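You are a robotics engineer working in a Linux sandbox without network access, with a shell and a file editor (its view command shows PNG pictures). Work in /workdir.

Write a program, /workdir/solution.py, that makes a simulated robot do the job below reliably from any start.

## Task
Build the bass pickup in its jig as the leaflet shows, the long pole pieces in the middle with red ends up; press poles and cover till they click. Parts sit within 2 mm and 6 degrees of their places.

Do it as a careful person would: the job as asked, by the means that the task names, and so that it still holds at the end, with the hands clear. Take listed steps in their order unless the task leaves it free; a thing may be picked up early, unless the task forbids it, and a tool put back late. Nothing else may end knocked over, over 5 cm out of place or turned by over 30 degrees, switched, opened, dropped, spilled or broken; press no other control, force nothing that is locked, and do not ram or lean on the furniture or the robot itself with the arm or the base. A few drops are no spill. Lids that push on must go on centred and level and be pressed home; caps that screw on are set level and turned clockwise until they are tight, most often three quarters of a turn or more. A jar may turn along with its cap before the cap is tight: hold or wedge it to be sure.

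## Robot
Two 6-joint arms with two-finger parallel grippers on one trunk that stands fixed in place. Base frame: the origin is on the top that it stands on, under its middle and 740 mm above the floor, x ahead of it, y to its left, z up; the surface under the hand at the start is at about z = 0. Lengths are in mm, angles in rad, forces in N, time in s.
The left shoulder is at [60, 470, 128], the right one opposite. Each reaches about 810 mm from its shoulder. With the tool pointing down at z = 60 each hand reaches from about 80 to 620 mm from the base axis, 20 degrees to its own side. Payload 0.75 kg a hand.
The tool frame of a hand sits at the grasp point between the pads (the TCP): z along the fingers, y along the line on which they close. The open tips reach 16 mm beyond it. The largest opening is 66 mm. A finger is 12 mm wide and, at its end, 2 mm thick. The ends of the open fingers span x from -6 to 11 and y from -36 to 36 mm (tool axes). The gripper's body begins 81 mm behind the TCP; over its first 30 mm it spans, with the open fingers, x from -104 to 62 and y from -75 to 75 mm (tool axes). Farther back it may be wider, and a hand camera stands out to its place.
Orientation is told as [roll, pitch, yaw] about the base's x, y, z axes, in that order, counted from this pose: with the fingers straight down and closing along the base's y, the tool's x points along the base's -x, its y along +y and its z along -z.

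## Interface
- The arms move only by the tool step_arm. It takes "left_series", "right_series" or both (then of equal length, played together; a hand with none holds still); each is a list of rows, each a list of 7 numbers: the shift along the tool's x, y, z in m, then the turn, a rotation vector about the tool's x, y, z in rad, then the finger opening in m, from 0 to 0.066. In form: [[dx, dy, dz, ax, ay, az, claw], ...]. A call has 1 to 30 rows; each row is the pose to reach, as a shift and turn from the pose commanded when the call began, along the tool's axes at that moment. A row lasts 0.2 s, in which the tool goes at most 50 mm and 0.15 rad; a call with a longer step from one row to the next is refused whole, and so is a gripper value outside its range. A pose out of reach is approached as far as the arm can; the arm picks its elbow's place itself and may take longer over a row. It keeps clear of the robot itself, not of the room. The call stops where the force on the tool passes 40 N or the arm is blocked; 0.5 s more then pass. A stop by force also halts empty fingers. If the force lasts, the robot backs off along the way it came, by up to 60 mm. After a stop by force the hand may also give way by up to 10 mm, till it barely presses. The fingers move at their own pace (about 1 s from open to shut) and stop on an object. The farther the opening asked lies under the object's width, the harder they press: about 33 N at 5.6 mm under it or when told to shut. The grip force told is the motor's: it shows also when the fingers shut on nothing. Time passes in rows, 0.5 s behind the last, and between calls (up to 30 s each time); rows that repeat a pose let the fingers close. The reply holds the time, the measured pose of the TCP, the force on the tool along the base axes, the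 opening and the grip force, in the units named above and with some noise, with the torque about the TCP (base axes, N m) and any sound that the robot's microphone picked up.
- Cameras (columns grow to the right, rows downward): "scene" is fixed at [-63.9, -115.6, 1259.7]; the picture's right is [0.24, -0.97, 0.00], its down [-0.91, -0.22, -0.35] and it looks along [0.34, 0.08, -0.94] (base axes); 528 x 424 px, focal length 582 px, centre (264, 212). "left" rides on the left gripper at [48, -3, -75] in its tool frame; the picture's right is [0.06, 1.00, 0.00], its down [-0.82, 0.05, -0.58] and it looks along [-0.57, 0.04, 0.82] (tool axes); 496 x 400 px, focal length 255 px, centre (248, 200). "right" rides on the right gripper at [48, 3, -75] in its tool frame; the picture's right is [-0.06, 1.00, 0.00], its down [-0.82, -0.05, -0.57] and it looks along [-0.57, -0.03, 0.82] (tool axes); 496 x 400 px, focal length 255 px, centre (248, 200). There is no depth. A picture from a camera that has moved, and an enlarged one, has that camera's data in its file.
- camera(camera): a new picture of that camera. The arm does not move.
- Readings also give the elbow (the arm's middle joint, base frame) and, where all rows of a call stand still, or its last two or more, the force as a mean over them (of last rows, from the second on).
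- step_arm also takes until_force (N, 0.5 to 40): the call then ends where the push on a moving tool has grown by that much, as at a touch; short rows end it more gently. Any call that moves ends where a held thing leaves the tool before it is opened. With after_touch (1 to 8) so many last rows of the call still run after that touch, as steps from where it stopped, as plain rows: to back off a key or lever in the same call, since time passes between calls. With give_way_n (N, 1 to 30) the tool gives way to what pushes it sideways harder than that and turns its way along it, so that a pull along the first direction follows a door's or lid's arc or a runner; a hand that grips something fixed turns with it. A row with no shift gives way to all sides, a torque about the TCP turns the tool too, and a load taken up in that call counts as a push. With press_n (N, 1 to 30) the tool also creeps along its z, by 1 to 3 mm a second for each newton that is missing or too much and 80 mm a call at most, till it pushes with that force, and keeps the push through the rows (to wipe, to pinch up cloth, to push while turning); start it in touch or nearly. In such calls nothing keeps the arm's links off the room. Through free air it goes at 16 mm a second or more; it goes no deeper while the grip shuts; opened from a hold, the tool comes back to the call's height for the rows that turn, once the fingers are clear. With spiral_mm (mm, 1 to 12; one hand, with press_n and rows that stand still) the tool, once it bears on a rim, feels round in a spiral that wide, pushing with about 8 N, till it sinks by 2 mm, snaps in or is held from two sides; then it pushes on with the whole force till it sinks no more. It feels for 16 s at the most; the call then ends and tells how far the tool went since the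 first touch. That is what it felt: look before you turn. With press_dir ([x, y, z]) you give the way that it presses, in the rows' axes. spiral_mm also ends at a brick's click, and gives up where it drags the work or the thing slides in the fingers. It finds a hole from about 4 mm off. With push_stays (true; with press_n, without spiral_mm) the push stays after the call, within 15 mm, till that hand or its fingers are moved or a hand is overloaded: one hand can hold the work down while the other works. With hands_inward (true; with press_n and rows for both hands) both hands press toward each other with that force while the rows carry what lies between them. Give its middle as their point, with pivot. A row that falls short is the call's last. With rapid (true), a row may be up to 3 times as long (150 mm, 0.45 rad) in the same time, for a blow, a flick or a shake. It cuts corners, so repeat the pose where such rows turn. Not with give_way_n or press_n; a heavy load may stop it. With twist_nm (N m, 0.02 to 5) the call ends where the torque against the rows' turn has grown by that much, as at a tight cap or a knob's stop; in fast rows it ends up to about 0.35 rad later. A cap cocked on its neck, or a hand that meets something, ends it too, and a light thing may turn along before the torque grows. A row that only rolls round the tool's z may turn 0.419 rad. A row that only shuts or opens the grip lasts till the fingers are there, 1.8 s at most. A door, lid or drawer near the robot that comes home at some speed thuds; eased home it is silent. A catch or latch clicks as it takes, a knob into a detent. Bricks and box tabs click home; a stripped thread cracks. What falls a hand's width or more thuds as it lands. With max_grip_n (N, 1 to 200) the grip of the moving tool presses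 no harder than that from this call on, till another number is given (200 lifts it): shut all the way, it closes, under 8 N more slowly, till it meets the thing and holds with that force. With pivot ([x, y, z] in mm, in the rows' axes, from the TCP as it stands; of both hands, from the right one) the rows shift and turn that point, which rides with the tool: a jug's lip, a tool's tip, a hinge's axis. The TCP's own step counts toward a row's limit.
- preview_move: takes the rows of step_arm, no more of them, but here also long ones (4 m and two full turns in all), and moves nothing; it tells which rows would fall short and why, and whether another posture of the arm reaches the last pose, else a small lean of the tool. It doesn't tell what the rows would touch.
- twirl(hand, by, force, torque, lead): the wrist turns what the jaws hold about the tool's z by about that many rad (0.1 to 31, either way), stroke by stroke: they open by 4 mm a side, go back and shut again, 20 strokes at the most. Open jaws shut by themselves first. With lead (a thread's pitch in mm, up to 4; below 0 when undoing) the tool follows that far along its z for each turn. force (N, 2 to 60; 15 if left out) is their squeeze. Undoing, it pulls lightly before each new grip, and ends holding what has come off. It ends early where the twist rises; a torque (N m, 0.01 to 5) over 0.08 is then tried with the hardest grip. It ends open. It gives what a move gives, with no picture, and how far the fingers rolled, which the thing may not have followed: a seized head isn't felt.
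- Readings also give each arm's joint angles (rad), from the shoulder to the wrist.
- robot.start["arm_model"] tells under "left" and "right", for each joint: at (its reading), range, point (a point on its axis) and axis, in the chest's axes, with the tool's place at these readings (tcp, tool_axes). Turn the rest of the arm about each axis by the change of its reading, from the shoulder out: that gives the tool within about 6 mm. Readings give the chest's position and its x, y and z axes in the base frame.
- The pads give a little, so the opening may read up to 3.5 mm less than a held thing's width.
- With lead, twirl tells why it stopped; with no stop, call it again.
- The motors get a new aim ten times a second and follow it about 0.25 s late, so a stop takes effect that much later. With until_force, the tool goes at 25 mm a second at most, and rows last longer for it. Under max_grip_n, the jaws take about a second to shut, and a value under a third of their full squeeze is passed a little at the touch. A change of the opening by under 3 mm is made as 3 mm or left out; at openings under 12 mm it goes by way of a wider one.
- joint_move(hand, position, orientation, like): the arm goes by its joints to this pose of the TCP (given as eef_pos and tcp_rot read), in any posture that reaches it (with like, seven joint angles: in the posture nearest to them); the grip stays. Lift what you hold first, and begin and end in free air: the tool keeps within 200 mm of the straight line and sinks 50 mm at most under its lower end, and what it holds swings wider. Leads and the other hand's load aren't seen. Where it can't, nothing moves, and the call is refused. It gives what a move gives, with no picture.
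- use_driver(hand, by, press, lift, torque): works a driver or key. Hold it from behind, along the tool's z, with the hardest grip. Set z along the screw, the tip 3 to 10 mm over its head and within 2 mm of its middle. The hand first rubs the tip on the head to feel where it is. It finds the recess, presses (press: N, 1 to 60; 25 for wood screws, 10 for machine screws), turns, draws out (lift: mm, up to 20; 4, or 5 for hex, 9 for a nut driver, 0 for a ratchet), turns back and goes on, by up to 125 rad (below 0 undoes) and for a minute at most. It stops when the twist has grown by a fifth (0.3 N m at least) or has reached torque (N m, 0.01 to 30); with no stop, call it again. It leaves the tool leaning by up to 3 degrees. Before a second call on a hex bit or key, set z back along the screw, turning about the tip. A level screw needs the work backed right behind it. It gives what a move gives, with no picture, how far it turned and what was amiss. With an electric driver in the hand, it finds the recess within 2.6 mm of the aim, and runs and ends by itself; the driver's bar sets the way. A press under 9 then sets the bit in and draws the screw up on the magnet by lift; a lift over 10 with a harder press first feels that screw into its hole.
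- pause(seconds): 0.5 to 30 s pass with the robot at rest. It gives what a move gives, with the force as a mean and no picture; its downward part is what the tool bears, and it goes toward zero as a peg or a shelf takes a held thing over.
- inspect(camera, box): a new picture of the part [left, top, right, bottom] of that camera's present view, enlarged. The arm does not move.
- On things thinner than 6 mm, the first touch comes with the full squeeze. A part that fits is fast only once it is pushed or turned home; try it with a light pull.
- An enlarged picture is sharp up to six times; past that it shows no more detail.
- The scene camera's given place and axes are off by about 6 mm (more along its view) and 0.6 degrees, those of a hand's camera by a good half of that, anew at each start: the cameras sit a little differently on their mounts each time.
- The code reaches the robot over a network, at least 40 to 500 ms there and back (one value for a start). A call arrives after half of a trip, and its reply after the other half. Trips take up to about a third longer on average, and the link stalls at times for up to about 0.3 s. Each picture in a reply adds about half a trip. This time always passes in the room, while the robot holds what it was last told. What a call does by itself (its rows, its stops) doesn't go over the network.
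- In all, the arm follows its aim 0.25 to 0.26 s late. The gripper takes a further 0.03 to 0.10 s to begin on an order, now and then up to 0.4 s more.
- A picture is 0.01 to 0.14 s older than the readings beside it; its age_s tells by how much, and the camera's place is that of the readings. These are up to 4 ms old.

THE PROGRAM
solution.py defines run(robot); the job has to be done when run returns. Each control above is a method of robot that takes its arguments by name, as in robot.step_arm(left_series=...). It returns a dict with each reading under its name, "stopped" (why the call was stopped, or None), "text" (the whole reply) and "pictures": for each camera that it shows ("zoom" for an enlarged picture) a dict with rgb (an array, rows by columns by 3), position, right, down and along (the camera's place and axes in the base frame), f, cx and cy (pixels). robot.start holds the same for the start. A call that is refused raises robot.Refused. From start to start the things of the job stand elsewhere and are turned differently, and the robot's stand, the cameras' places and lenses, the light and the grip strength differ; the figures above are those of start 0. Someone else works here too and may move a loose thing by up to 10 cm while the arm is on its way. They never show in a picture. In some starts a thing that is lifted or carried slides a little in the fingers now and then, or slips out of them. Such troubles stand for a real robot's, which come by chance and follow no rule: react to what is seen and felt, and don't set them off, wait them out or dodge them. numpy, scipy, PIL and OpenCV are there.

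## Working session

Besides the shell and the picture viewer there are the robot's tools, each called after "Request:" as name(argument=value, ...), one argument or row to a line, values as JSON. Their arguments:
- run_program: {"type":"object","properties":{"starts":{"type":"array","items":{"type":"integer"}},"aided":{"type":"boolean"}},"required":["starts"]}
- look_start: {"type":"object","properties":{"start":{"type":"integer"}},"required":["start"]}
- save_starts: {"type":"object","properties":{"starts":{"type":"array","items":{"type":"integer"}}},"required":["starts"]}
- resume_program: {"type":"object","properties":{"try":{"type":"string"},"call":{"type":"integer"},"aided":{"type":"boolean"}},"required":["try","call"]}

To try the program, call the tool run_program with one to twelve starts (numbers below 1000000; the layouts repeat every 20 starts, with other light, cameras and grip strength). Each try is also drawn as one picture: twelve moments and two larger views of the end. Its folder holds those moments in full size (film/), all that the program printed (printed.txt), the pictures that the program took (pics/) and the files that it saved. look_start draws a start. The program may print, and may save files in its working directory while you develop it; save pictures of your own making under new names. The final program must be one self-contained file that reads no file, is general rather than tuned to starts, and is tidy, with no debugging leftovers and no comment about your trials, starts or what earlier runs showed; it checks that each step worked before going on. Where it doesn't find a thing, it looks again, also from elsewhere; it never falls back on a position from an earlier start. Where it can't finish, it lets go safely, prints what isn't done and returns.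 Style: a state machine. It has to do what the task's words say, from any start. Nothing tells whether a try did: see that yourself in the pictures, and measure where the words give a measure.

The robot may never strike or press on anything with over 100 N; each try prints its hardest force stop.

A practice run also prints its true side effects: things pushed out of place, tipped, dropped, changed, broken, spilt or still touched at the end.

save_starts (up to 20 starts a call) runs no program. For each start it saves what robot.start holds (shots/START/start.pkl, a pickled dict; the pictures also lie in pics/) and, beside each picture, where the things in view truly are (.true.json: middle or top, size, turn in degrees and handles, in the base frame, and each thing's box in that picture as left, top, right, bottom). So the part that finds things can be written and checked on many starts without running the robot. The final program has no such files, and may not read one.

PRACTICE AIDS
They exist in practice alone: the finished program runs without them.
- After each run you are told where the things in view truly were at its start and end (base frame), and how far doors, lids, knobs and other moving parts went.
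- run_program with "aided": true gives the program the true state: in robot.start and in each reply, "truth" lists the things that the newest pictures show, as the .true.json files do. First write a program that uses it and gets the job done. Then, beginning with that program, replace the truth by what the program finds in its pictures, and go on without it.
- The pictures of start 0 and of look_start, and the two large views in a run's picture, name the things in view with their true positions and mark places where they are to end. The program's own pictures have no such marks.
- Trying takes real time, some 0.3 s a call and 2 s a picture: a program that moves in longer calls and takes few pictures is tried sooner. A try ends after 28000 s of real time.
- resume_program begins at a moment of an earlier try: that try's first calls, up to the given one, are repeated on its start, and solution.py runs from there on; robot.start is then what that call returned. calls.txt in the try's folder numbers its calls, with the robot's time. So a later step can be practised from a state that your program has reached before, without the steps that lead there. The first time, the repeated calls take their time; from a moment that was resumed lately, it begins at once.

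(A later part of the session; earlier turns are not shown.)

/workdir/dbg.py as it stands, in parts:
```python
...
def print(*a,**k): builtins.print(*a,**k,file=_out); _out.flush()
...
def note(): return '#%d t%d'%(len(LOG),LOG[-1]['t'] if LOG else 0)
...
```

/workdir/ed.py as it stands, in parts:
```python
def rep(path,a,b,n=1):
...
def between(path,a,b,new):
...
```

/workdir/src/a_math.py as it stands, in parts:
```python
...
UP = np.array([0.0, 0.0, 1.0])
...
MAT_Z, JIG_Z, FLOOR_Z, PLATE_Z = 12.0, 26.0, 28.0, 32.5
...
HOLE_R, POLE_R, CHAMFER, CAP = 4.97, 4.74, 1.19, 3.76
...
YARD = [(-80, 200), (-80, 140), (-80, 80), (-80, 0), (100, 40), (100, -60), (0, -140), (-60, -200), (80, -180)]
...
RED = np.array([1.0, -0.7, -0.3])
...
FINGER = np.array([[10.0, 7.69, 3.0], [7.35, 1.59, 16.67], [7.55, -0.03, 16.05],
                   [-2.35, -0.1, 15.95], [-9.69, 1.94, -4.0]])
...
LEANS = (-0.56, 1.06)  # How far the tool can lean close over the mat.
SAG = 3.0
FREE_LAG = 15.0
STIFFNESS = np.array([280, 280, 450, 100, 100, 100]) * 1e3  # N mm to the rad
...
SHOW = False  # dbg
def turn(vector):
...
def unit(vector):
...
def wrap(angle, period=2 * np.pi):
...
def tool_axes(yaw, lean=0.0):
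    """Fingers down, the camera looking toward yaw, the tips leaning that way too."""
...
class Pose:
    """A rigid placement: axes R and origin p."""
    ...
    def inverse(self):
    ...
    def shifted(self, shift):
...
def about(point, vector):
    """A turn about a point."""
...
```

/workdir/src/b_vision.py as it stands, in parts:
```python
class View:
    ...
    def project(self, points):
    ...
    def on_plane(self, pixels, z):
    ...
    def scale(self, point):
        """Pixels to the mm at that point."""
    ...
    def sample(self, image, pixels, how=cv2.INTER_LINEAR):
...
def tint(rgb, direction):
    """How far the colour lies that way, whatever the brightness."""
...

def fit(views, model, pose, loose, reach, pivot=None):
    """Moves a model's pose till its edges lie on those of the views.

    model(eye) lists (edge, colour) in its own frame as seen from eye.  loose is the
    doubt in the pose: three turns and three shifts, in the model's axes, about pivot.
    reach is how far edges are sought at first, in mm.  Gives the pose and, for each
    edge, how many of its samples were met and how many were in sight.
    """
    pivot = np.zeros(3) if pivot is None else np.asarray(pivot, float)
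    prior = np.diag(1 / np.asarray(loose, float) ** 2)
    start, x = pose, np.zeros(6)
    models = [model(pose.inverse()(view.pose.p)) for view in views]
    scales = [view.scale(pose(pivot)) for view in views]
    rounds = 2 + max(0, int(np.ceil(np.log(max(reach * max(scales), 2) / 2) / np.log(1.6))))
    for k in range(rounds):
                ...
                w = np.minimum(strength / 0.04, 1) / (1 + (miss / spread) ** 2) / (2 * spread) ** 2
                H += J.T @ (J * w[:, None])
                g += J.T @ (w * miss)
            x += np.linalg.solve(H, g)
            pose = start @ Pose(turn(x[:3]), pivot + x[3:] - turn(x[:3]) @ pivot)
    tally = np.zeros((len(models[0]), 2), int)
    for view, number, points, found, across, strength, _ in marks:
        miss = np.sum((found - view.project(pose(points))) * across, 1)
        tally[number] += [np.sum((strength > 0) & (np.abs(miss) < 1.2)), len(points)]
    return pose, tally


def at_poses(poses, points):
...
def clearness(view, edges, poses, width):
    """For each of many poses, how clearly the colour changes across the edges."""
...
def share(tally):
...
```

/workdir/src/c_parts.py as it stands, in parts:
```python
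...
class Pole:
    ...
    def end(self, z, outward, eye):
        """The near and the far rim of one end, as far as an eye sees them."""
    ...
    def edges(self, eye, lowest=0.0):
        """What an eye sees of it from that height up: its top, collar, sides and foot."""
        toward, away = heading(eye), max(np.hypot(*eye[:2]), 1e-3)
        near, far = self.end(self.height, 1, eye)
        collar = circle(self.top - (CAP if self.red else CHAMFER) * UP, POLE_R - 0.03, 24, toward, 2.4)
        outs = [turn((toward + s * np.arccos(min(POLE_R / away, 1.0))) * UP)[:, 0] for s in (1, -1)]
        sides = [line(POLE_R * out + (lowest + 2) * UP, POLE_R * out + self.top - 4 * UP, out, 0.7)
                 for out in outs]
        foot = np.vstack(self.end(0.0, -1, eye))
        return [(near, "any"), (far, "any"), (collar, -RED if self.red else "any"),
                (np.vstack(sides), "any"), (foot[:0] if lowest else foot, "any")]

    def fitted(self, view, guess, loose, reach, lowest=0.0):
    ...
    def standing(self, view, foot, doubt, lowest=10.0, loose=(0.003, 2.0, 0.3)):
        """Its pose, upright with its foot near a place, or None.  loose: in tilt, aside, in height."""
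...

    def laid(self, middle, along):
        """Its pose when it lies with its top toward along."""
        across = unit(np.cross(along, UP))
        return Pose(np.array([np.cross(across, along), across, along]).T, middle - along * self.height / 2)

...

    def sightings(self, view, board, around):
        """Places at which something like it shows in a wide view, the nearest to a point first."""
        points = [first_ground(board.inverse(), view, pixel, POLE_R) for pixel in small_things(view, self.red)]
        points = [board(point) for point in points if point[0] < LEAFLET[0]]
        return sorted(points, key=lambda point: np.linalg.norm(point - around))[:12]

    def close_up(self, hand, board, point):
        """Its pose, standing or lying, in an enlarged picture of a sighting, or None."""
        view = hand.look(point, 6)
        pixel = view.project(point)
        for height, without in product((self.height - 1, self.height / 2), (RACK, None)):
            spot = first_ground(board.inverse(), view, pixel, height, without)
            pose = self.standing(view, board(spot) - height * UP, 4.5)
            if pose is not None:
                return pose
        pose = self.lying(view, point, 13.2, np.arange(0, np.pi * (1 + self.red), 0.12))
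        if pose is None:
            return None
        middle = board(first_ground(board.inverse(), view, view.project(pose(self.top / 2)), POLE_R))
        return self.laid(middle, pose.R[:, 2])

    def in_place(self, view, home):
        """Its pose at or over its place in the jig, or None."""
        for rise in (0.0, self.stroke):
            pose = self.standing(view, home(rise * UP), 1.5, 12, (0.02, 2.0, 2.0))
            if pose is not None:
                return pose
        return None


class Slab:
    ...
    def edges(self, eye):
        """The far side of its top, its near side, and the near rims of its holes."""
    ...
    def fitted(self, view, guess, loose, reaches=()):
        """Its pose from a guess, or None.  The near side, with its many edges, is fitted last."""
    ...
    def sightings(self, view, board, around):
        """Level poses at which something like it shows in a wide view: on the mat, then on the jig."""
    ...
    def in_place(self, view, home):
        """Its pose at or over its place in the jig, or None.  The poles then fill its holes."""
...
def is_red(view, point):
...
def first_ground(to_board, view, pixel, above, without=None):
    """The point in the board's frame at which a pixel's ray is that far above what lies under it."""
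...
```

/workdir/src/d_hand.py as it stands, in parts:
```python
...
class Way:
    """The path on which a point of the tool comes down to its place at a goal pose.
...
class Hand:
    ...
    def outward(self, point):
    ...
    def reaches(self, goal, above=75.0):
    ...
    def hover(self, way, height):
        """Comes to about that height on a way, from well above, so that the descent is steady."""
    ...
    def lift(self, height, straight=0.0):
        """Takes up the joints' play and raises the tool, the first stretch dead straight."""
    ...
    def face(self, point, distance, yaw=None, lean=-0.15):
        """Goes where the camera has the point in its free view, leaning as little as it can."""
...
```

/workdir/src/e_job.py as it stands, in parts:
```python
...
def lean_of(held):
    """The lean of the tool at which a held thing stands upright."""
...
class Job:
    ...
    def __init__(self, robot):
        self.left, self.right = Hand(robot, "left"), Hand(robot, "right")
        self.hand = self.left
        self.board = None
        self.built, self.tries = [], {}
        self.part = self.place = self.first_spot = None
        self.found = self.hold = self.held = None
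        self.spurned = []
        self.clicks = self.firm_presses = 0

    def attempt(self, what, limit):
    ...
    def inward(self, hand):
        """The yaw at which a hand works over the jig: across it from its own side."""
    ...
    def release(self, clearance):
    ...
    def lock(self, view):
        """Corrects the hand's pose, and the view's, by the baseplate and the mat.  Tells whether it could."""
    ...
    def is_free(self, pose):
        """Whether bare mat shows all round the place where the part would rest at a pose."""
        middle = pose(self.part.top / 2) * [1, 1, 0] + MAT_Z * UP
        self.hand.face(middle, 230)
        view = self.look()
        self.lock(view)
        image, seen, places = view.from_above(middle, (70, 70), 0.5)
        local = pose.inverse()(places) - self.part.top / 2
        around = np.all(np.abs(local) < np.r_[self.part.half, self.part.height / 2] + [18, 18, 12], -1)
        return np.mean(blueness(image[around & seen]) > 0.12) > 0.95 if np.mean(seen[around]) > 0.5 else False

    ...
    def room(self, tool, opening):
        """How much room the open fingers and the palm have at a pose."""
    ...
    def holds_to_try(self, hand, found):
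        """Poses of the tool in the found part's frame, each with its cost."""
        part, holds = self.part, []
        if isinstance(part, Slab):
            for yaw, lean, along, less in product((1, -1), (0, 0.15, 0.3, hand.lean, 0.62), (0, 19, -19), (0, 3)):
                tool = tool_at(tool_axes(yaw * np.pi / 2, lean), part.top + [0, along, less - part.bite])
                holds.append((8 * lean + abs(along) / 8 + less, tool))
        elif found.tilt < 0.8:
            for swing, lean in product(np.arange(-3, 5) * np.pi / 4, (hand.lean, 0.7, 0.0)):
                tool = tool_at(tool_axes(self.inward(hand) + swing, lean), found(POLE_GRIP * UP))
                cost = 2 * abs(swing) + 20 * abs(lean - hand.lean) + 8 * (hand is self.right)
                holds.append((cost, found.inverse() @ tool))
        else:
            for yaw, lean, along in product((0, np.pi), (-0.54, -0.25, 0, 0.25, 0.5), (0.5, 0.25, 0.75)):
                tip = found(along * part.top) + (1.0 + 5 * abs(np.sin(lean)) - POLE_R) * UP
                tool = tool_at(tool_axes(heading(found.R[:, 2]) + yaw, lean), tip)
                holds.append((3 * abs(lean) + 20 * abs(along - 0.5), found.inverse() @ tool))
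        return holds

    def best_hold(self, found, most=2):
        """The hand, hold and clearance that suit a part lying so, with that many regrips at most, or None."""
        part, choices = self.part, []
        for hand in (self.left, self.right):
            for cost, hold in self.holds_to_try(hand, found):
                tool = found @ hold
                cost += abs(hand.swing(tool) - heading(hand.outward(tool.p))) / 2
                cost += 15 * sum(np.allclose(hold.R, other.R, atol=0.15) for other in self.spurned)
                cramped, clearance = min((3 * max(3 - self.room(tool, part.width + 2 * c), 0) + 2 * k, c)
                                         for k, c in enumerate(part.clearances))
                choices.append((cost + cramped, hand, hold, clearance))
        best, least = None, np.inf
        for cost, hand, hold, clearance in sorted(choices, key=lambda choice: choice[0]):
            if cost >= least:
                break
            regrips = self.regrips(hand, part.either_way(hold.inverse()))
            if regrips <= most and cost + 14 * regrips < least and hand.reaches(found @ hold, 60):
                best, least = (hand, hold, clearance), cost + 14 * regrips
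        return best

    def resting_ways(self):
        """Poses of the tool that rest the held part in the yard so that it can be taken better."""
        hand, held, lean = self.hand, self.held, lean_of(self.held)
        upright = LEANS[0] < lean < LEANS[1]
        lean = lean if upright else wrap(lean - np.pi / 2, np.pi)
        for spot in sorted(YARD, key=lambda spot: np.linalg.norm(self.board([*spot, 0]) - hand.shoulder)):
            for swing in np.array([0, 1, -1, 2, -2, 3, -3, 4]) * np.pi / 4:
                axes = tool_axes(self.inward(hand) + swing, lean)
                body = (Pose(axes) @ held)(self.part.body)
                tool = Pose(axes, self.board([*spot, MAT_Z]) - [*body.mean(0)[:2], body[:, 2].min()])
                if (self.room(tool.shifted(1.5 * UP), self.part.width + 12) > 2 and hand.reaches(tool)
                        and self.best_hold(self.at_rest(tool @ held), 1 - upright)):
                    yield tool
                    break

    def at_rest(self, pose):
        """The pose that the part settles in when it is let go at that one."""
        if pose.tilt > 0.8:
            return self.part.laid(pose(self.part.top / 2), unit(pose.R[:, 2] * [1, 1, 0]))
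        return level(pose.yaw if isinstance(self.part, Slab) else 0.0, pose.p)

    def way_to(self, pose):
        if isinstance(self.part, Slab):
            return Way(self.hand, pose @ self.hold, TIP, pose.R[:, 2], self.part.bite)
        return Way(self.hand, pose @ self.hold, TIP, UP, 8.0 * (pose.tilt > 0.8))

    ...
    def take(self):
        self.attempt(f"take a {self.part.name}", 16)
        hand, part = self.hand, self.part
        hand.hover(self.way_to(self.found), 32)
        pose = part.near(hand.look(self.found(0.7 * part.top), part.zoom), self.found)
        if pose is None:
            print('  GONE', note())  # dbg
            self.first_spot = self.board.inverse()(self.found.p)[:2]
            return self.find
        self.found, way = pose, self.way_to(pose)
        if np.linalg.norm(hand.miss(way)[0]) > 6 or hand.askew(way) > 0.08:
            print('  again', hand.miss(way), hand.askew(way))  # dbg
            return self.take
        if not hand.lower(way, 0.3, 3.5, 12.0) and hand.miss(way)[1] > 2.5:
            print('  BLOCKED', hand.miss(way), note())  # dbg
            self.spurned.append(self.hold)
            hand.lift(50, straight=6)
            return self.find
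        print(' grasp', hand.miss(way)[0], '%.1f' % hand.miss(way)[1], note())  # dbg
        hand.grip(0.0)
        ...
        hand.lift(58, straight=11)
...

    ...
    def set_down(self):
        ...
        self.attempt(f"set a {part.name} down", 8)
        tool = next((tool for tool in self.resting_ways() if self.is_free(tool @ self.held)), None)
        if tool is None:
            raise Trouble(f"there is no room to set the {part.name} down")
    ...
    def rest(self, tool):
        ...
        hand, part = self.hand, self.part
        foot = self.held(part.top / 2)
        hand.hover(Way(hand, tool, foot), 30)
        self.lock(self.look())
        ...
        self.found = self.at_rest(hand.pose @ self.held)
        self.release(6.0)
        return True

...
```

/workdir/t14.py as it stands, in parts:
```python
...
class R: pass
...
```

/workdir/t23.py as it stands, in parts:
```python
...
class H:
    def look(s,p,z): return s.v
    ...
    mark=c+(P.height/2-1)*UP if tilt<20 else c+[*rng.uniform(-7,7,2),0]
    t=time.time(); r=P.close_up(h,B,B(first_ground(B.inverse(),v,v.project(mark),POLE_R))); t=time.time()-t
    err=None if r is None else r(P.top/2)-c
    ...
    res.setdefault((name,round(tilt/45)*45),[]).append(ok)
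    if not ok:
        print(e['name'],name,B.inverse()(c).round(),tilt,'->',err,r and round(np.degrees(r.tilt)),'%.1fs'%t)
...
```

View /workdir/tmp/m.png

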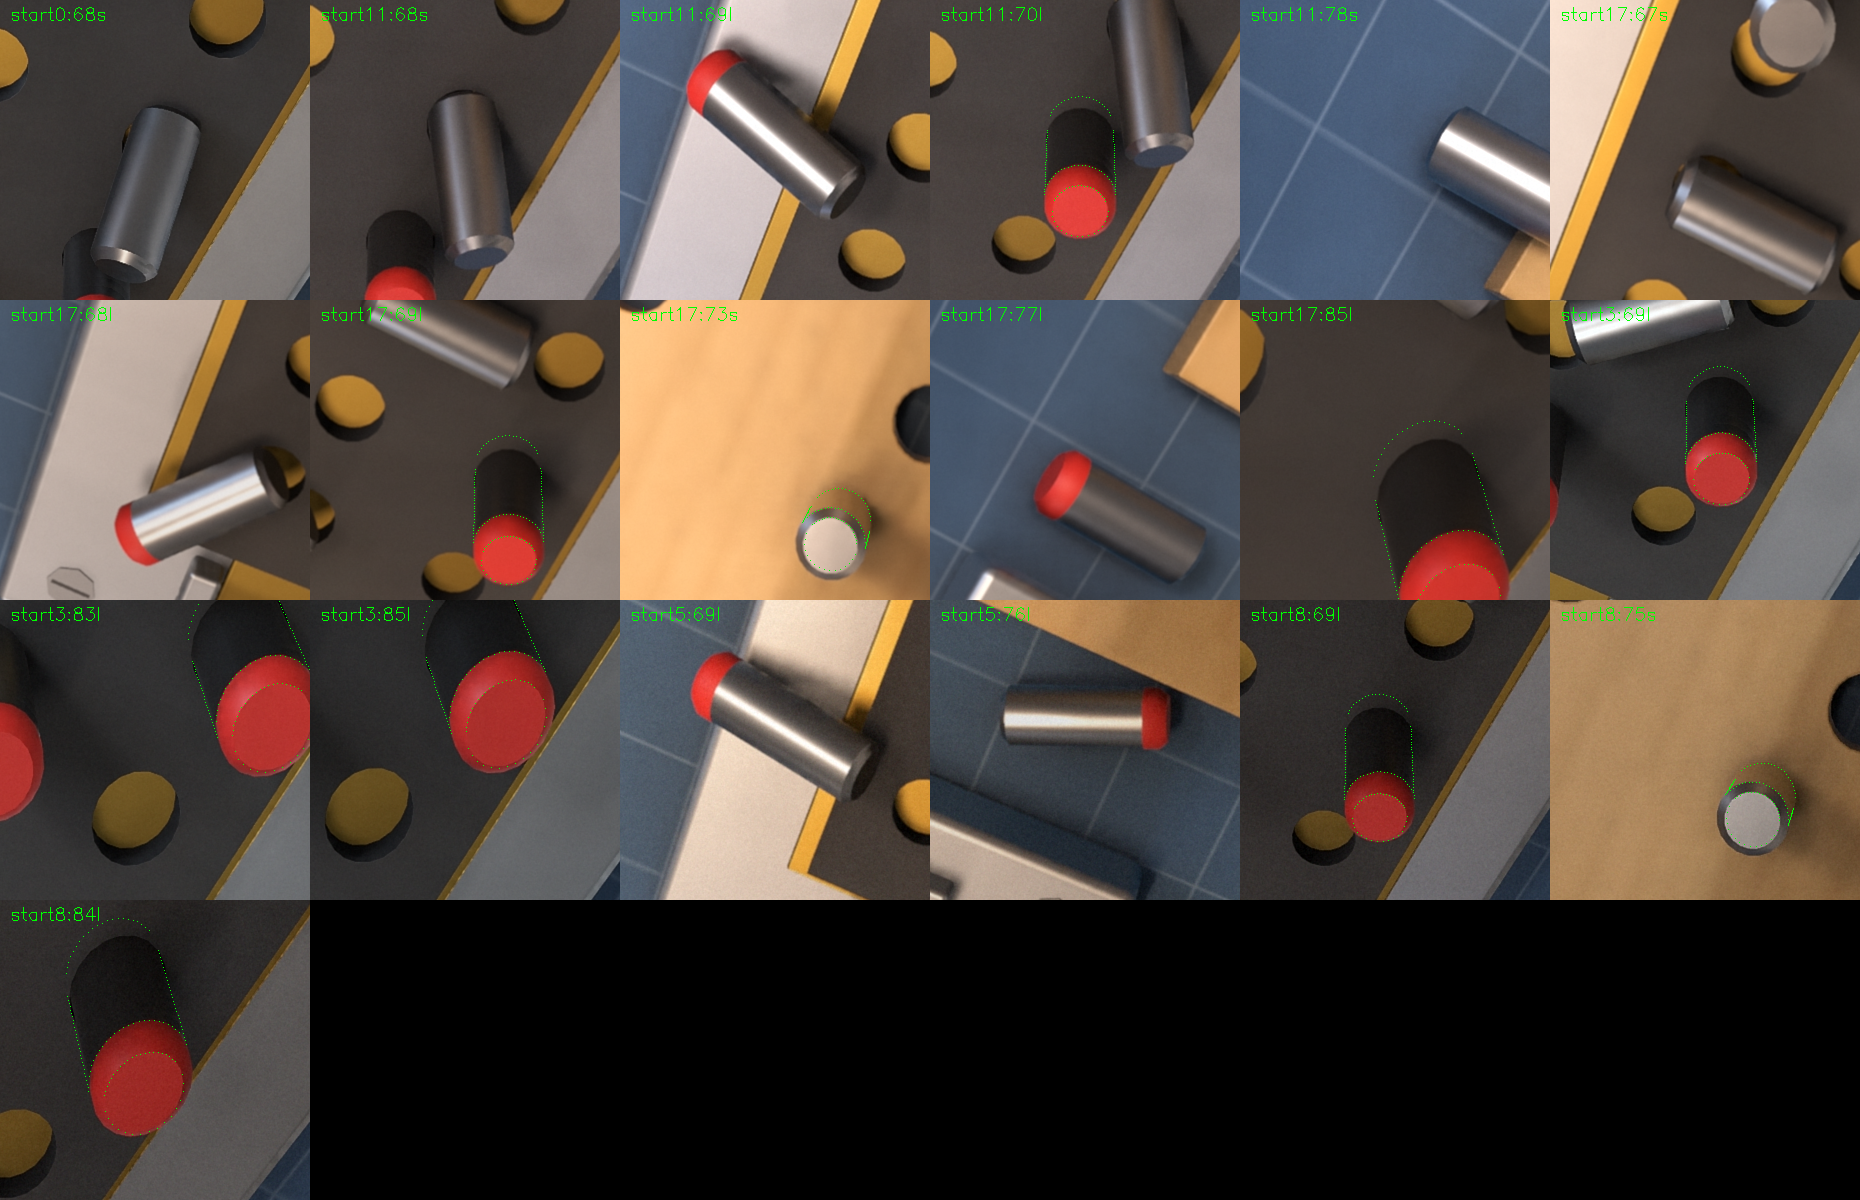

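```bash
cd /workdir && python3 - <<'E'
from ed import *
between('src/c_parts.py','    def laid(self','    def sightings(self, view, board, around):\n        """Places','''    def laid(self, middle, along, toward=UP):
        """Its pose when it lies with its top toward along."""
        across = unit(np.cross(along, toward))
        return Pose(np.array([np.cross(across, along), across, along]).T, middle - along * self.height / 2)

    def clearest(self, view, pose, shifts):
        """A score and the pose, at the one of some shifts at which it shows best."""
        tries = [pose.shifted(shift) for shift in shifts]
        scores = clearness(view, self.edges(pose.inverse()(view.pose.p)), tries, 0.7 * view.scale(pose.p))
        caps = view.sample(view.soft, view.project(at_poses(tries, [[POLE_R, 0, self.height - 2.2]])))
        scores += 0.05 * ((tint(caps[:, 0], RED) > 0.55) == self.red)
        return scores.max(), tries[np.argmax(scores)]

    def lying(self, view, middle, doubt):
        """Its pose, lying or leaning with its middle near a point and at that height, or None."""
        shifts = [(x, y, 0) for x, y in product(np.arange(-doubt, doubt + 0.1, 1.2), repeat=2)]
        levels = [self.clearest(view, self.laid(middle, turn(yaw * UP)[:, 0], view.pose.p - middle), shifts)
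                  for yaw in np.arange(0, np.pi * (1 + self.red), 0.12)]
        for _, flat in sorted(levels, key=lambda scored: -scored[0])[:5]:
            shifts = [along * flat.R[:, 2] + aside * flat.R[:, 1]
                      for along in np.arange(-7, 7.1, 0.5) for aside in (0, -0.6, 0.6)]
            pose = max((self.clearest(view, flat @ about(self.top / 2, [0, pitch, 0]), shifts)
                        for pitch in np.arange(-1.0, 1.01, 0.1)), key=lambda scored: scored[0])[1]
            for reach in (1.5, 0.7):
                pose, tally = fit([view], self.edges, pose, [0.15, 0.1, 1e-4, 0.4, 3, 3], reach, self.top / 2)
            reds = [is_red(view, pose([POLE_R, 0, z])) for z in (2.5, self.height / 2, self.height - 2.2)]
            if SHOW: print('  lying tally', tally.tolist(), reds, round(np.degrees(pose.tilt)), note())  # dbg
            if min(share(tally[k]) for k in (0, 3, 4)) > 0.55 and share(tally) > 0.7 and reds == [0, 0, self.red]:
                along = pose.R[:, 2] * [1, 1, abs(pose.R[2, 2]) > 0.17]
                along = along if self.red or along[2] >= 0 else -along
                return self.laid(view.on_plane(view.project(pose(self.top / 2)), middle[2]), unit(along))
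        return None

    def near(self, view, guess):
        """Its pose where it rests near a guess, or None."""
        if guess.tilt < UPRIGHT:
            return self.standing(view, guess.p, 8.0, loose=(0.003, 2.0, 3.0))
        return self.lying(view, guess(self.top / 2), 10.0)

''')
between('src/c_parts.py','''        pose = self.lying(view, point, 13.2''','''    def in_place(self, view, home):
        """Its pose at or over its place in the jig, or None."""''','''        pose = self.lying(view, point, 13.2)
        if pose is None:
            return None
        middle = pose(self.top / 2)
        ends = [(pose(z * UP), np.hypot(*pose.R[:2, 2]) * POLE_R) for z in (2, self.height / 2, self.height - 2)]
        rise = max(first_ground(board.inverse(), view, view.project(end), above)[2] - end[2] for end, above in ends)
        return pose.shifted(view.on_plane(view.project(middle), middle[2] + rise) - middle)

''')
rep('src/a_math.py','SAG = 3.0\n','UPRIGHT = 0.3\nSAG = 3.0\n')
E
sed -i 's/    t=time.time(); r=P.close_up/    lib.SHOW=e["name"] in sys.argv; t=time.time(); r=P.close_up/' t23.py; sed -i "s/    if not ok:/    if tilt>20 and r is not None: print('   ',e['name'],tilt,round(np.degrees(r.tilt)),err)\n    if not ok and tilt>20:/" t23.py; time python3 t23.py start17:67 start17:68 start17:77 start5:76 | grep -v standing
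```

```text
start11:66 s [15.  5. 39.] 42 40
start17:65 l [-21. -35.  37.] 90 40
start17:75 l [-21. -35.  37.] 90 45
start5:80 l [-35. -25.  34.] 109 46
start5:80 s [-16.  34.  44.] 0 24
111 116 [2.33 7.8 ]
    start0:68 43 46 [-1.33  0.6   3.17]
    start0:75 90 90 [-0.14 -0.29  1.74]
start11:68 s [15.  5. 39.] 42 -> None None 0.7s
start11:69 l [-32. -16.  35.] 113 -> None None 1.0s
    start11:75 90 90 [ 1.19 -0.03  1.74]
    start11:78 60 65 [ 0.17 -0.02 -0.89]
    start11:79 90 90 [-0.47 -0.69 -0.26]
  lying tally [[20, 22], [0, 0], [24, 24], [22, 44], [17, 22]] [False, False, False] 92 
  lying tally [[6, 22], [0, 0], [14, 24], [22, 44], [19, 22]] [False, False, False] 94 
  lying tally [[4, 22], [0, 0], [17, 24], [23, 44], [17, 22]] [False, False, False] 94 
  lying tally [[18, 22], [0, 0], [14, 24], [39, 44], [12, 22]] [False, False, False] 93 
  lying tally [[5, 22], [0, 0], [17, 24], [21, 44], [9, 22]] [False, False, False] 92 
start17:67 s [-6. 10. 37.] 91 -> None None 0.7s
  lying tally [[22, 22], [0, 0], [0, 24], [44, 56], [14, 38]] [False, False, True] 96 
  lying tally [[22, 22], [0, 0], [0, 24], [39, 56], [22, 38]] [False, False, True] 92 
  lying tally [[21, 22], [0, 0], [0, 24], [43, 56], [14, 38]] [False, False, True] 97 
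  lying tally [[7, 22], [0, 0], [0, 24], [38, 56], [8, 38]] [False, False, True] 141 
  lying tally [[10, 22], [0, 0], [0, 24], [35, 56], [5, 38]] [False, False, False] 124 
start17:68 l [-21. -35.  37.] 90 -> None None 1.1s
    start17:74 90 102 [-0.58  0.96  1.87]
  lying tally [[22, 22], [0, 16], [24, 24], [28, 56], [19, 22]] [False, False, True] 85 
  lying tally [[22, 22], [0, 16], [24, 24], [30, 56], [19, 22]] [False, False, True] 85 
  lying tally [[22, 22], [0, 16], [24, 24], [28, 56], [19, 22]] [False, False, True] 85 
  lying tally [[22, 22], [0, 16], [24, 24], [37, 56], [19, 22]] [False, False, True] 86 
    start17:77 90 90 [-0.58  0.35 -0.26]
    start17:84 90 90 [ 0.27 -0.1   0.24]
    start3:67 90 90 [-0.08  1.75  0.24]
    start3:71 89 90 [-0.42  1.12  0.24]
    start3:75 90 90 [-0.93  0.94  1.74]
    start5:68 90 90 [0.12 0.73 0.24]
    start5:69 109 108 [ 0.06 -0.15 -0.38]
    start5:75 90 90 [0.18 0.5  1.74]
  lying tally [[11, 22], [4, 16], [8, 24], [34, 56], [16, 22]] [False, False, True] 68 
  lying tally [[14, 22], [0, 0], [0, 24], [36, 56], [14, 22]] [False, False, False] 106 
  lying tally [[16, 22], [0, 0], [16, 24], [31, 56], [14, 22]] [False, False, True] 80 
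  lying tally [[16, 22], [0, 0], [16, 24], [31, 56], [14, 22]] [False, False, True] 80 
  lying tally [[2, 22], [0, 0], [6, 24], [20, 56], [15, 38]] [False, False, True] 137 
start5:76 l [26. 96. 17.] 90 -> None None 1.1s
    start5:79 90 90 [-0.16  0.1  -0.26]
start8:67 s [13. 28. 37.] 90 -> None None 0.7s
start8:71 s [-13.  21.  37.] 90 -> None None 0.7s
{('s', 45): (np.int64(2), 3), ('l', 0): (np.int64(15), 23), ('s', 0): (np.int64(9), 11), ('s', 90): (np.int64(8), 11), ('l', 135): (0, 1), ('l', 90): (np.int64(5), 7)}
real	0m20.865s
user	0m20.723s
sys	0m0.342s
```

```bash
cd /workdir && python3 - <<'E'
from ed import *
rep('src/c_parts.py','''POLE_R - 0.03, 24, toward, 2.4)
''','''POLE_R - 0.03, 24, toward, 2.4)
        collar[:, 6:] = 0.3 * collar[:, 6:] - UP
''')
rep('src/b_vision.py','def fit(views, model, pose, loose, reach, pivot=None):','def fit(views, model, pose, loose, reach, pivot=None, within=1.2):')
rep('src/b_vision.py','np.abs(miss) < 1.2','np.abs(miss) < within')
rep('src/b_vision.py','''how many of its samples were met and how many were in sight.''','''how many of its samples were met within so many pixels and how many were in sight.''')
rep('src/c_parts.py','''                pose, tally = fit([view], self.edges, pose, [0.15, 0.1, 1e-4, 0.4, 3, 3], reach, self.top / 2)
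''','''                pose, tally = fit([view], self.edges, pose, [0.15, 0.1, 1e-4, 0.4, 3, 3], reach,
                                  self.top / 2, 0.45 * view.scale(middle))
''')
E
time python3 t23.py start11:69 start5:76 | grep -v standing | tail -n +7
```

```text
    start0:68 43 46 [-1.33  0.6   3.17]
    start0:75 90 90 [-0.14 -0.29  1.74]
start11:68 s [15.  5. 39.] 42 -> None None 0.7s
  lying tally [[20, 22], [0, 0], [6, 24], [47, 56], [15, 22]] [False, False, True] 102 
    start11:69 113 102 [ 0.85  3.6  -0.15]
    start11:75 90 90 [ 1.19 -0.03  1.74]
    start11:78 60 90 [ 0.78  0.34 -4.26]
start11:78 s [-41. 120.  21.] 60 -> [ 0.78  0.34 -4.26] 90 0.4s
    start11:79 90 90 [-0.47 -0.69 -0.26]
    start17:67 91 90 [-0.34  0.3   0.24]
    start17:68 90 90 [-0.14 -0.3   0.24]
    start17:74 90 102 [-0.59  1.04  1.95]
    start17:77 90 90 [-0.6   0.22 -0.26]
    start17:84 90 90 [ 0.26 -0.12  0.24]
    start3:67 90 90 [-0.08  1.75  0.24]
    start3:71 89 90 [-0.42  1.12  0.24]
    start3:75 90 90 [-0.93  0.94  1.74]
    start5:68 90 90 [0.63 0.37 0.24]
    start5:69 109 108 [ 0.05 -0.15 -0.38]
    start5:75 90 90 [0.18 0.5  1.74]
  lying tally [[14, 22], [8, 16], [10, 24], [40, 56], [22, 22]] [False, False, True] 68 
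  lying tally [[17, 22], [0, 0], [0, 24], [42, 56], [21, 22]] [False, False, False] 107 
  lying tally [[20, 22], [0, 0], [24, 24], [43, 56], [21, 22]] [False, False, True] 80 
    start5:76 90 90 [ 1.05  1.86 -0.26]
    start5:79 90 90 [-0.16  0.1  -0.26]
    start8:67 90 66 [-1.25 -0.06  3.46]
    start8:71 90 90 [-0.34 -1.85  0.24]
{('s', 45): (np.int64(1), 3), ('l', 0): (np.int64(15), 23), ('s', 0): (np.int64(9), 11), ('s', 90): (np.int64(11), 11), ('l', 135): (np.int64(1), 1), ('l', 90): (np.int64(7), 7)}
real	0m18.814s
user	0m18.713s
sys	0m0.246s
```

View /workdir/tmp/m.png

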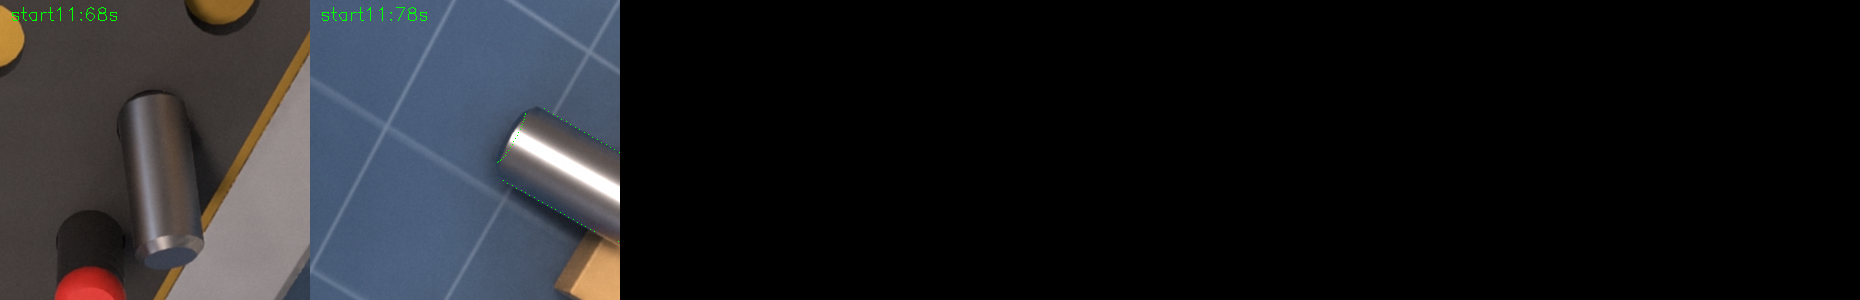

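```bash
cd /workdir && python3 - <<'E'
from ed import *
between('src/c_parts.py','''        for _, flat in sorted(levels''','''    def near(self, view, guess):
        """Its pose where it rests near a guess, or None."""
        if guess.tilt''','''        fits = [self.pitched(view, flat) for _, flat in sorted(levels, key=lambda scored: -scored[0])[:5]]
        met, pose = max(fits, key=lambda fitted: fitted[0])
        along = unit(pose.R[:, 2] * [1, 1, abs(pose.R[2, 2]) > 0.25])
        along = along if self.red or along[2] >= 0 else -along
        return self.laid(view.on_plane(view.project(pose(self.top / 2)), middle[2]), along) if met > 0.7 else None

    def pitched(self, view, flat):
        """How well it fits, and its pose, along the line in the picture on which a level pose lies."""
        shifts = [a * flat.R[:, 2] + b * flat.R[:, 1] for a in np.arange(-7, 7.1, 0.5) for b in (0, -0.6, 0.6)]
        pose = max((self.clearest(view, flat @ about(self.top / 2, [0, pitch, 0]), shifts)
                    for pitch in np.arange(-1.0, 1.01, 0.1)), key=lambda scored: scored[0])[1]
        for reach in (1.5, 0.7):
            pose, tally = fit([view], self.edges, pose, [0.15, 0.1, 1e-4, 0.4, 3, 3], reach,
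                              self.top / 2, 0.4 * view.scale(pose.p))
        heights = (-2, 2.5, self.height / 2, self.height - 2.2, self.height + 2 - 4 * self.red)
        reds = [is_red(view, pose([POLE_R, 0, z])) for z in heights]
        if SHOW: print('  lying tally', tally.tolist(), reds, round(np.degrees(pose.tilt)), note())  # dbg
        clear = min(share(tally[k]) for k in (0, 3, 4)) > 0.55 and reds == [False] * 3 + [self.red] * 2
        return share(tally) * clear, pose

''')
p='src/e_job.py'
rep(p,'''        elif found.tilt < 0.8:
''','''        elif found.tilt < UPRIGHT:
''')
rep(p,'''(-0.54, -0.25, 0, 0.25, 0.5), (0.5, 0.25, 0.75)):
                tip = found(along * part.top) + (1.0 + 5 * abs(np.sin(lean)) - POLE_R) * UP''','''(-0.54, -0.25, 0, 0.25, 0.5), (0.5, 0.3, 0.7, 0.15, 0.85)):
                tip = found(along * part.top) + (1.5 + 4.5 * abs(np.sin(lean)) - POLE_R) * UP''')
rep(p,'''                cost += 15 * sum(np.allclose(hold.R, other.R, atol=0.15) for other in self.spurned)
                cramped, clearance = min((3 * max(3 - self.room(tool, part.width + 2 * c), 0) + 2 * k, c)
                                         for k, c in enumerate(part.clearances))
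''','''                cost += 15 * sum(np.abs(hold(FINGER) - other(FINGER)).max() < 3 for other in self.spurned)
                rooms = np.array([self.room(tool, part.width + 2 * clearance) for clearance in part.clearances])
                cramps = 3 * np.maximum(3 - rooms, 0) + 8 * np.maximum(1 - rooms, 0) + [0, 2, 4]
                cramped, clearance = min(zip(cramps, part.clearances))
''')
rep(p,'8.0 * (pose.tilt > 0.8))','8.0 * (pose.tilt > UPRIGHT))')
rep(p,'''        hand.hover(self.way_to(self.found), 32)
''','''        hand.hover(self.way_to(self.found), 32)
        if isinstance(part, Pole) and self.found.tilt > UPRIGHT:
            self.lock(self.look())
''')
rep(p,'''            hand.lift(50, straight=6)
            return self.find
''','''            hand.lift(50, straight=6)
            return self.choose_hold
''')
rep(p,'''        self.hand.face(middle, 230)
''','''        past = np.cross(UP, self.hand.outward(middle)) * isinstance(self.part, Slab)
        self.hand.face(middle + 150 * past, 230 + 70 * np.linalg.norm(past))
''')
between(p,'    def resting_ways(self):','    def at_rest(','''    def can_rest(self, tool, regrips):
        """Whether the held part can be let go at a pose of the tool, and taken again well enough."""
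        return (self.room(tool.shifted(1.5 * UP), self.part.width + 8) > 2 and self.hand.reaches(tool)
                and self.best_hold(self.at_rest(tool @ self.held), regrips) is not None)

    def resting_place(self):
        """A pose of the tool that rests the held part where it came from or in the yard, or None."""
        hand, held, lean = self.hand, self.held, lean_of(self.held)
        back = self.found @ held.inverse()
        if isinstance(self.part, Slab) and self.found.p[2] < JIG_Z - 4 and self.can_rest(back, 0):
            return back
        upright = LEANS[0] < lean < LEANS[1]
        lean = lean if upright else wrap(lean - np.pi / 2, np.pi)
        for spot in sorted(YARD, key=lambda spot: np.linalg.norm(self.board([*spot, 0]) - hand.shoulder)):
            for swing in np.array([0, 1, -1, 2, -2, 3, -3, 4]) * np.pi / 4:
                axes = tool_axes(self.inward(hand) + swing, lean)
                body = (Pose(axes) @ held)(self.part.body)
                tool = Pose(axes, self.board([*spot, MAT_Z]) - [*body.mean(0)[:2], body[:, 2].min()])
                if self.can_rest(tool, 1 - upright):
                    if self.is_free(tool @ held):
                        return tool
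                    break
        return None

''')
rep(p,'''        tool = next((tool for tool in self.resting_ways() if self.is_free(tool @ self.held)), None)
''','''        tool = self.resting_place()
''')
rep(p,'''        foot = self.held(part.top / 2)
        hand.hover(Way(hand, tool, foot), 30)''','''        middle = self.held(part.top / 2)
        hand.hover(Way(hand, tool, middle), 30)''')
rep(p,'Way(hand, tool, foot','Way(hand, tool, middle',3)
rep(p,'''        self.release(6.0)
''','''        self.spurned = []
        self.release(4.0)
''')
E
python3 t23.py | tail -n +7; python3 t14.py 2>&1 | tail -22 | cut -c1-200
```

```text
    start0:68 43 46 [-1.33  0.6   3.17]
    start0:75 90 90 [-0.14 -0.29  1.74]
start11:68 s [15.  5. 39.] 42 -> None None 0.7s
    start11:69 113 90 [0.98 4.64 2.24]
start11:69 l [-32. -16.  35.] 113 -> [0.98 4.64 2.24] 90 1.1s
    start11:75 90 90 [ 1.19 -0.03  1.74]
    start11:78 60 65 [ 0.17 -0.02 -0.89]
    start11:79 90 90 [-0.44 -0.43 -0.26]
start17:67 s [-6. 10. 37.] 91 -> None None 0.7s
    start17:68 90 90 [ 0.09 -0.18  0.24]
    start17:74 90 90 [ 0.23  0.58 -0.26]
    start17:77 90 90 [-0.58  0.35 -0.26]
    start17:84 90 90 [ 0.26 -0.12  0.24]
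    start3:67 90 90 [-0.08  1.75  0.24]
    start3:71 89 90 [-0.42  1.12  0.24]
    start3:75 90 90 [-0.93  0.94  1.74]
    start5:68 90 90 [0.12 0.73 0.24]
    start5:69 109 108 [ 0.07 -0.17 -0.46]
    start5:75 90 90 [0.18 0.5  1.74]
    start5:76 90 90 [ 1.04  1.86 -0.26]
    start5:79 90 90 [-0.16  0.1  -0.26]
    start8:67 90 66 [-1.25 -0.06  3.46]
    start8:71 90 90 [-0.34 -1.85  0.24]
{('s', 45): (np.int64(2), 3), ('l', 0): (np.int64(15), 23), ('s', 0): (np.int64(9), 11), ('s', 90): (np.int64(10), 11), ('l', 135): (np.int64(0), 1), ('l', 90): (np.int64(7), 7)}
0 0.48 0.30 ['r l-0.00 [-19.   6.] c5.0 r0 room14.5', 'r l-0.00 [0. 6.] c5.0 r0 room14.1', 'r l-0.00 [0. 8.] c5.0 r0 room11.5'] 0.4s
1 0.48 0.30 ['l l0.30 [0. 6.] c5.0 r0 room10.4', 'r l-0.00 [0. 6.] c5.0 r0 room14.5', 'r l-0.00 [0. 8.] c5.0 r0 room23.5'] 0.5s
2 0.48 0.30 ['r l-0.00 [0. 6.] c5.0 r0 room14.5', 'r l-0.00 [0. 8.] c1.5 r0 room1.2', 'r l-0.00 [0. 8.] c5.0 r0 room23.5'] 0.4s
3 0.48 0.30 ['r l-0.00 [0. 6.] c5.0 r0 room14.5', 'r l0.15 [0. 6.] c5.0 r0 room12.4', 'r l-0.00 [0. 8.] c5.0 r0 room17.5'] 0.4s
4 0.48 0.30 ['r l-0.00 [0. 6.] c5.0 r0 room14.5', 'r l0.30 [0. 6.] c5.0 r0 room10.4', 'r l-0.00 [0. 8.] c5.0 r0 room20.5'] 0.5s
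5 0.30 0.30 ['l l0.30 [0. 6.] c5.0 r0 room10.4', 'r l0.15 [0. 6.] c5.0 r0 room12.4', 'r l0.15 [0. 8.] c5.0 r0 room9.4'] 0.7s
6 0.48 0.30 ['r l-0.00 [0. 6.] c5.0 r0 room14.5', 'r l-0.00 [0. 6.] c5.0 r0 room14.5', 'r l-0.00 [0. 8.] c5.0 r0 room14.5'] 0.4s
7 0.48 0.30 ['l l0.48 [0. 6.] c5.0 r0 room8.1', 'r l-0.00 [0. 6.] c5.0 r0 room14.5', 'r l-0.00 [0. 8.] c5.0 r0 room23.5'] 0.8s
8 0.58 0.30 ['r l-0.00 [0. 6.] c5.0 r0 room14.5', 'r l-0.00 [0. 6.] c5.0 r0 room14.5'] 0.3s
9 0.48 0.30 ['r l-0.00 [0. 6.] c5.0 r0 room14.5', 'r l0.62 [0. 5.] c5.0 r0 room6.6', 'r l-0.00 [0. 8.] c5.0 r0 room23.5'] 1.0s
10 0.48 0.30 ['r l-0.00 [0. 6.] c5.0 r0 room11.6', 'l l0.30 [0. 6.] c3.0 r0 room3.6', 'r l-0.00 [0. 8.] c5.0 r0 room23.5'] 0.6s
11 0.48 0.30 ['r l-0.00 [0. 6.] c5.0 r0 room14.5', 'r l0.15 [0. 6.] c5.0 r0 room12.4', 'r l-0.00 [0. 8.] c5.0 r0 room23.5'] 0.5s
12 0.48 0.30 ['r l-0.00 [0. 6.] c5.0 r0 room11.1', 'r l-0.00 [0. 6.] c5.0 r0 room14.5', 'r l-0.00 [0. 8.] c5.0 r0 room5.5'] 0.4s
13 0.48 0.30 ['l l0.30 [0. 6.] c5.0 r0 room10.4', 'r l-0.00 [0. 6.] c5.0 r0 room14.5', 'r l-0.00 [0. 8.] c5.0 r0 room23.5'] 0.6s
14 0.48 0.30 ['l l0.30 [0. 6.] c5.0 r0 room10.4', 'l l0.62 [19.  5.] c5.0 r0 room6.6', 'r l-0.00 [0. 8.] c5.0 r0 room23.5'] 1.3s
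15 0.48 0.30 ['r l-0.00 [0. 6.] c5.0 r0 room10.9', 'r l-0.00 [0. 6.] c5.0 r0 room14.5', 'r l-0.00 [0. 8.] c5.0 r0 room23.5'] 0.4s
16 0.48 0.30 ['r l-0.00 [0. 6.] c5.0 r0 room13.8', 'r l-0.00 [0. 6.] c5.0 r0 room14.5', 'r l-0.00 [0. 8.] c5.0 r0 room23.5'] 0.4s
17 0.48 0.30 ['r l-0.00 [0. 6.] c5.0 r0 room6.3', 'r l-0.00 [0. 6.] c5.0 r0 room14.5', 'r l-0.00 [0. 8.] c5.0 r0 room8.5'] 0.4s
18 0.58 0.30 ['r l-0.00 [0. 6.] c5.0 r0 room9.5', 'r l-0.00 [0. 6.] c5.0 r0 room14.5', 'r l-0.00 [0. 8.] c5.0 r0 room17.5'] 0.4s
19 0.48 0.30 ['r l-0.00 [0. 6.] c5.0 r0 room14.5', 'r l0.30 [0. 6.] c5.0 r0 room10.4', 'r l-0.00 [0. 8.] c5.0 r0 room23.5'] 0.5s
```

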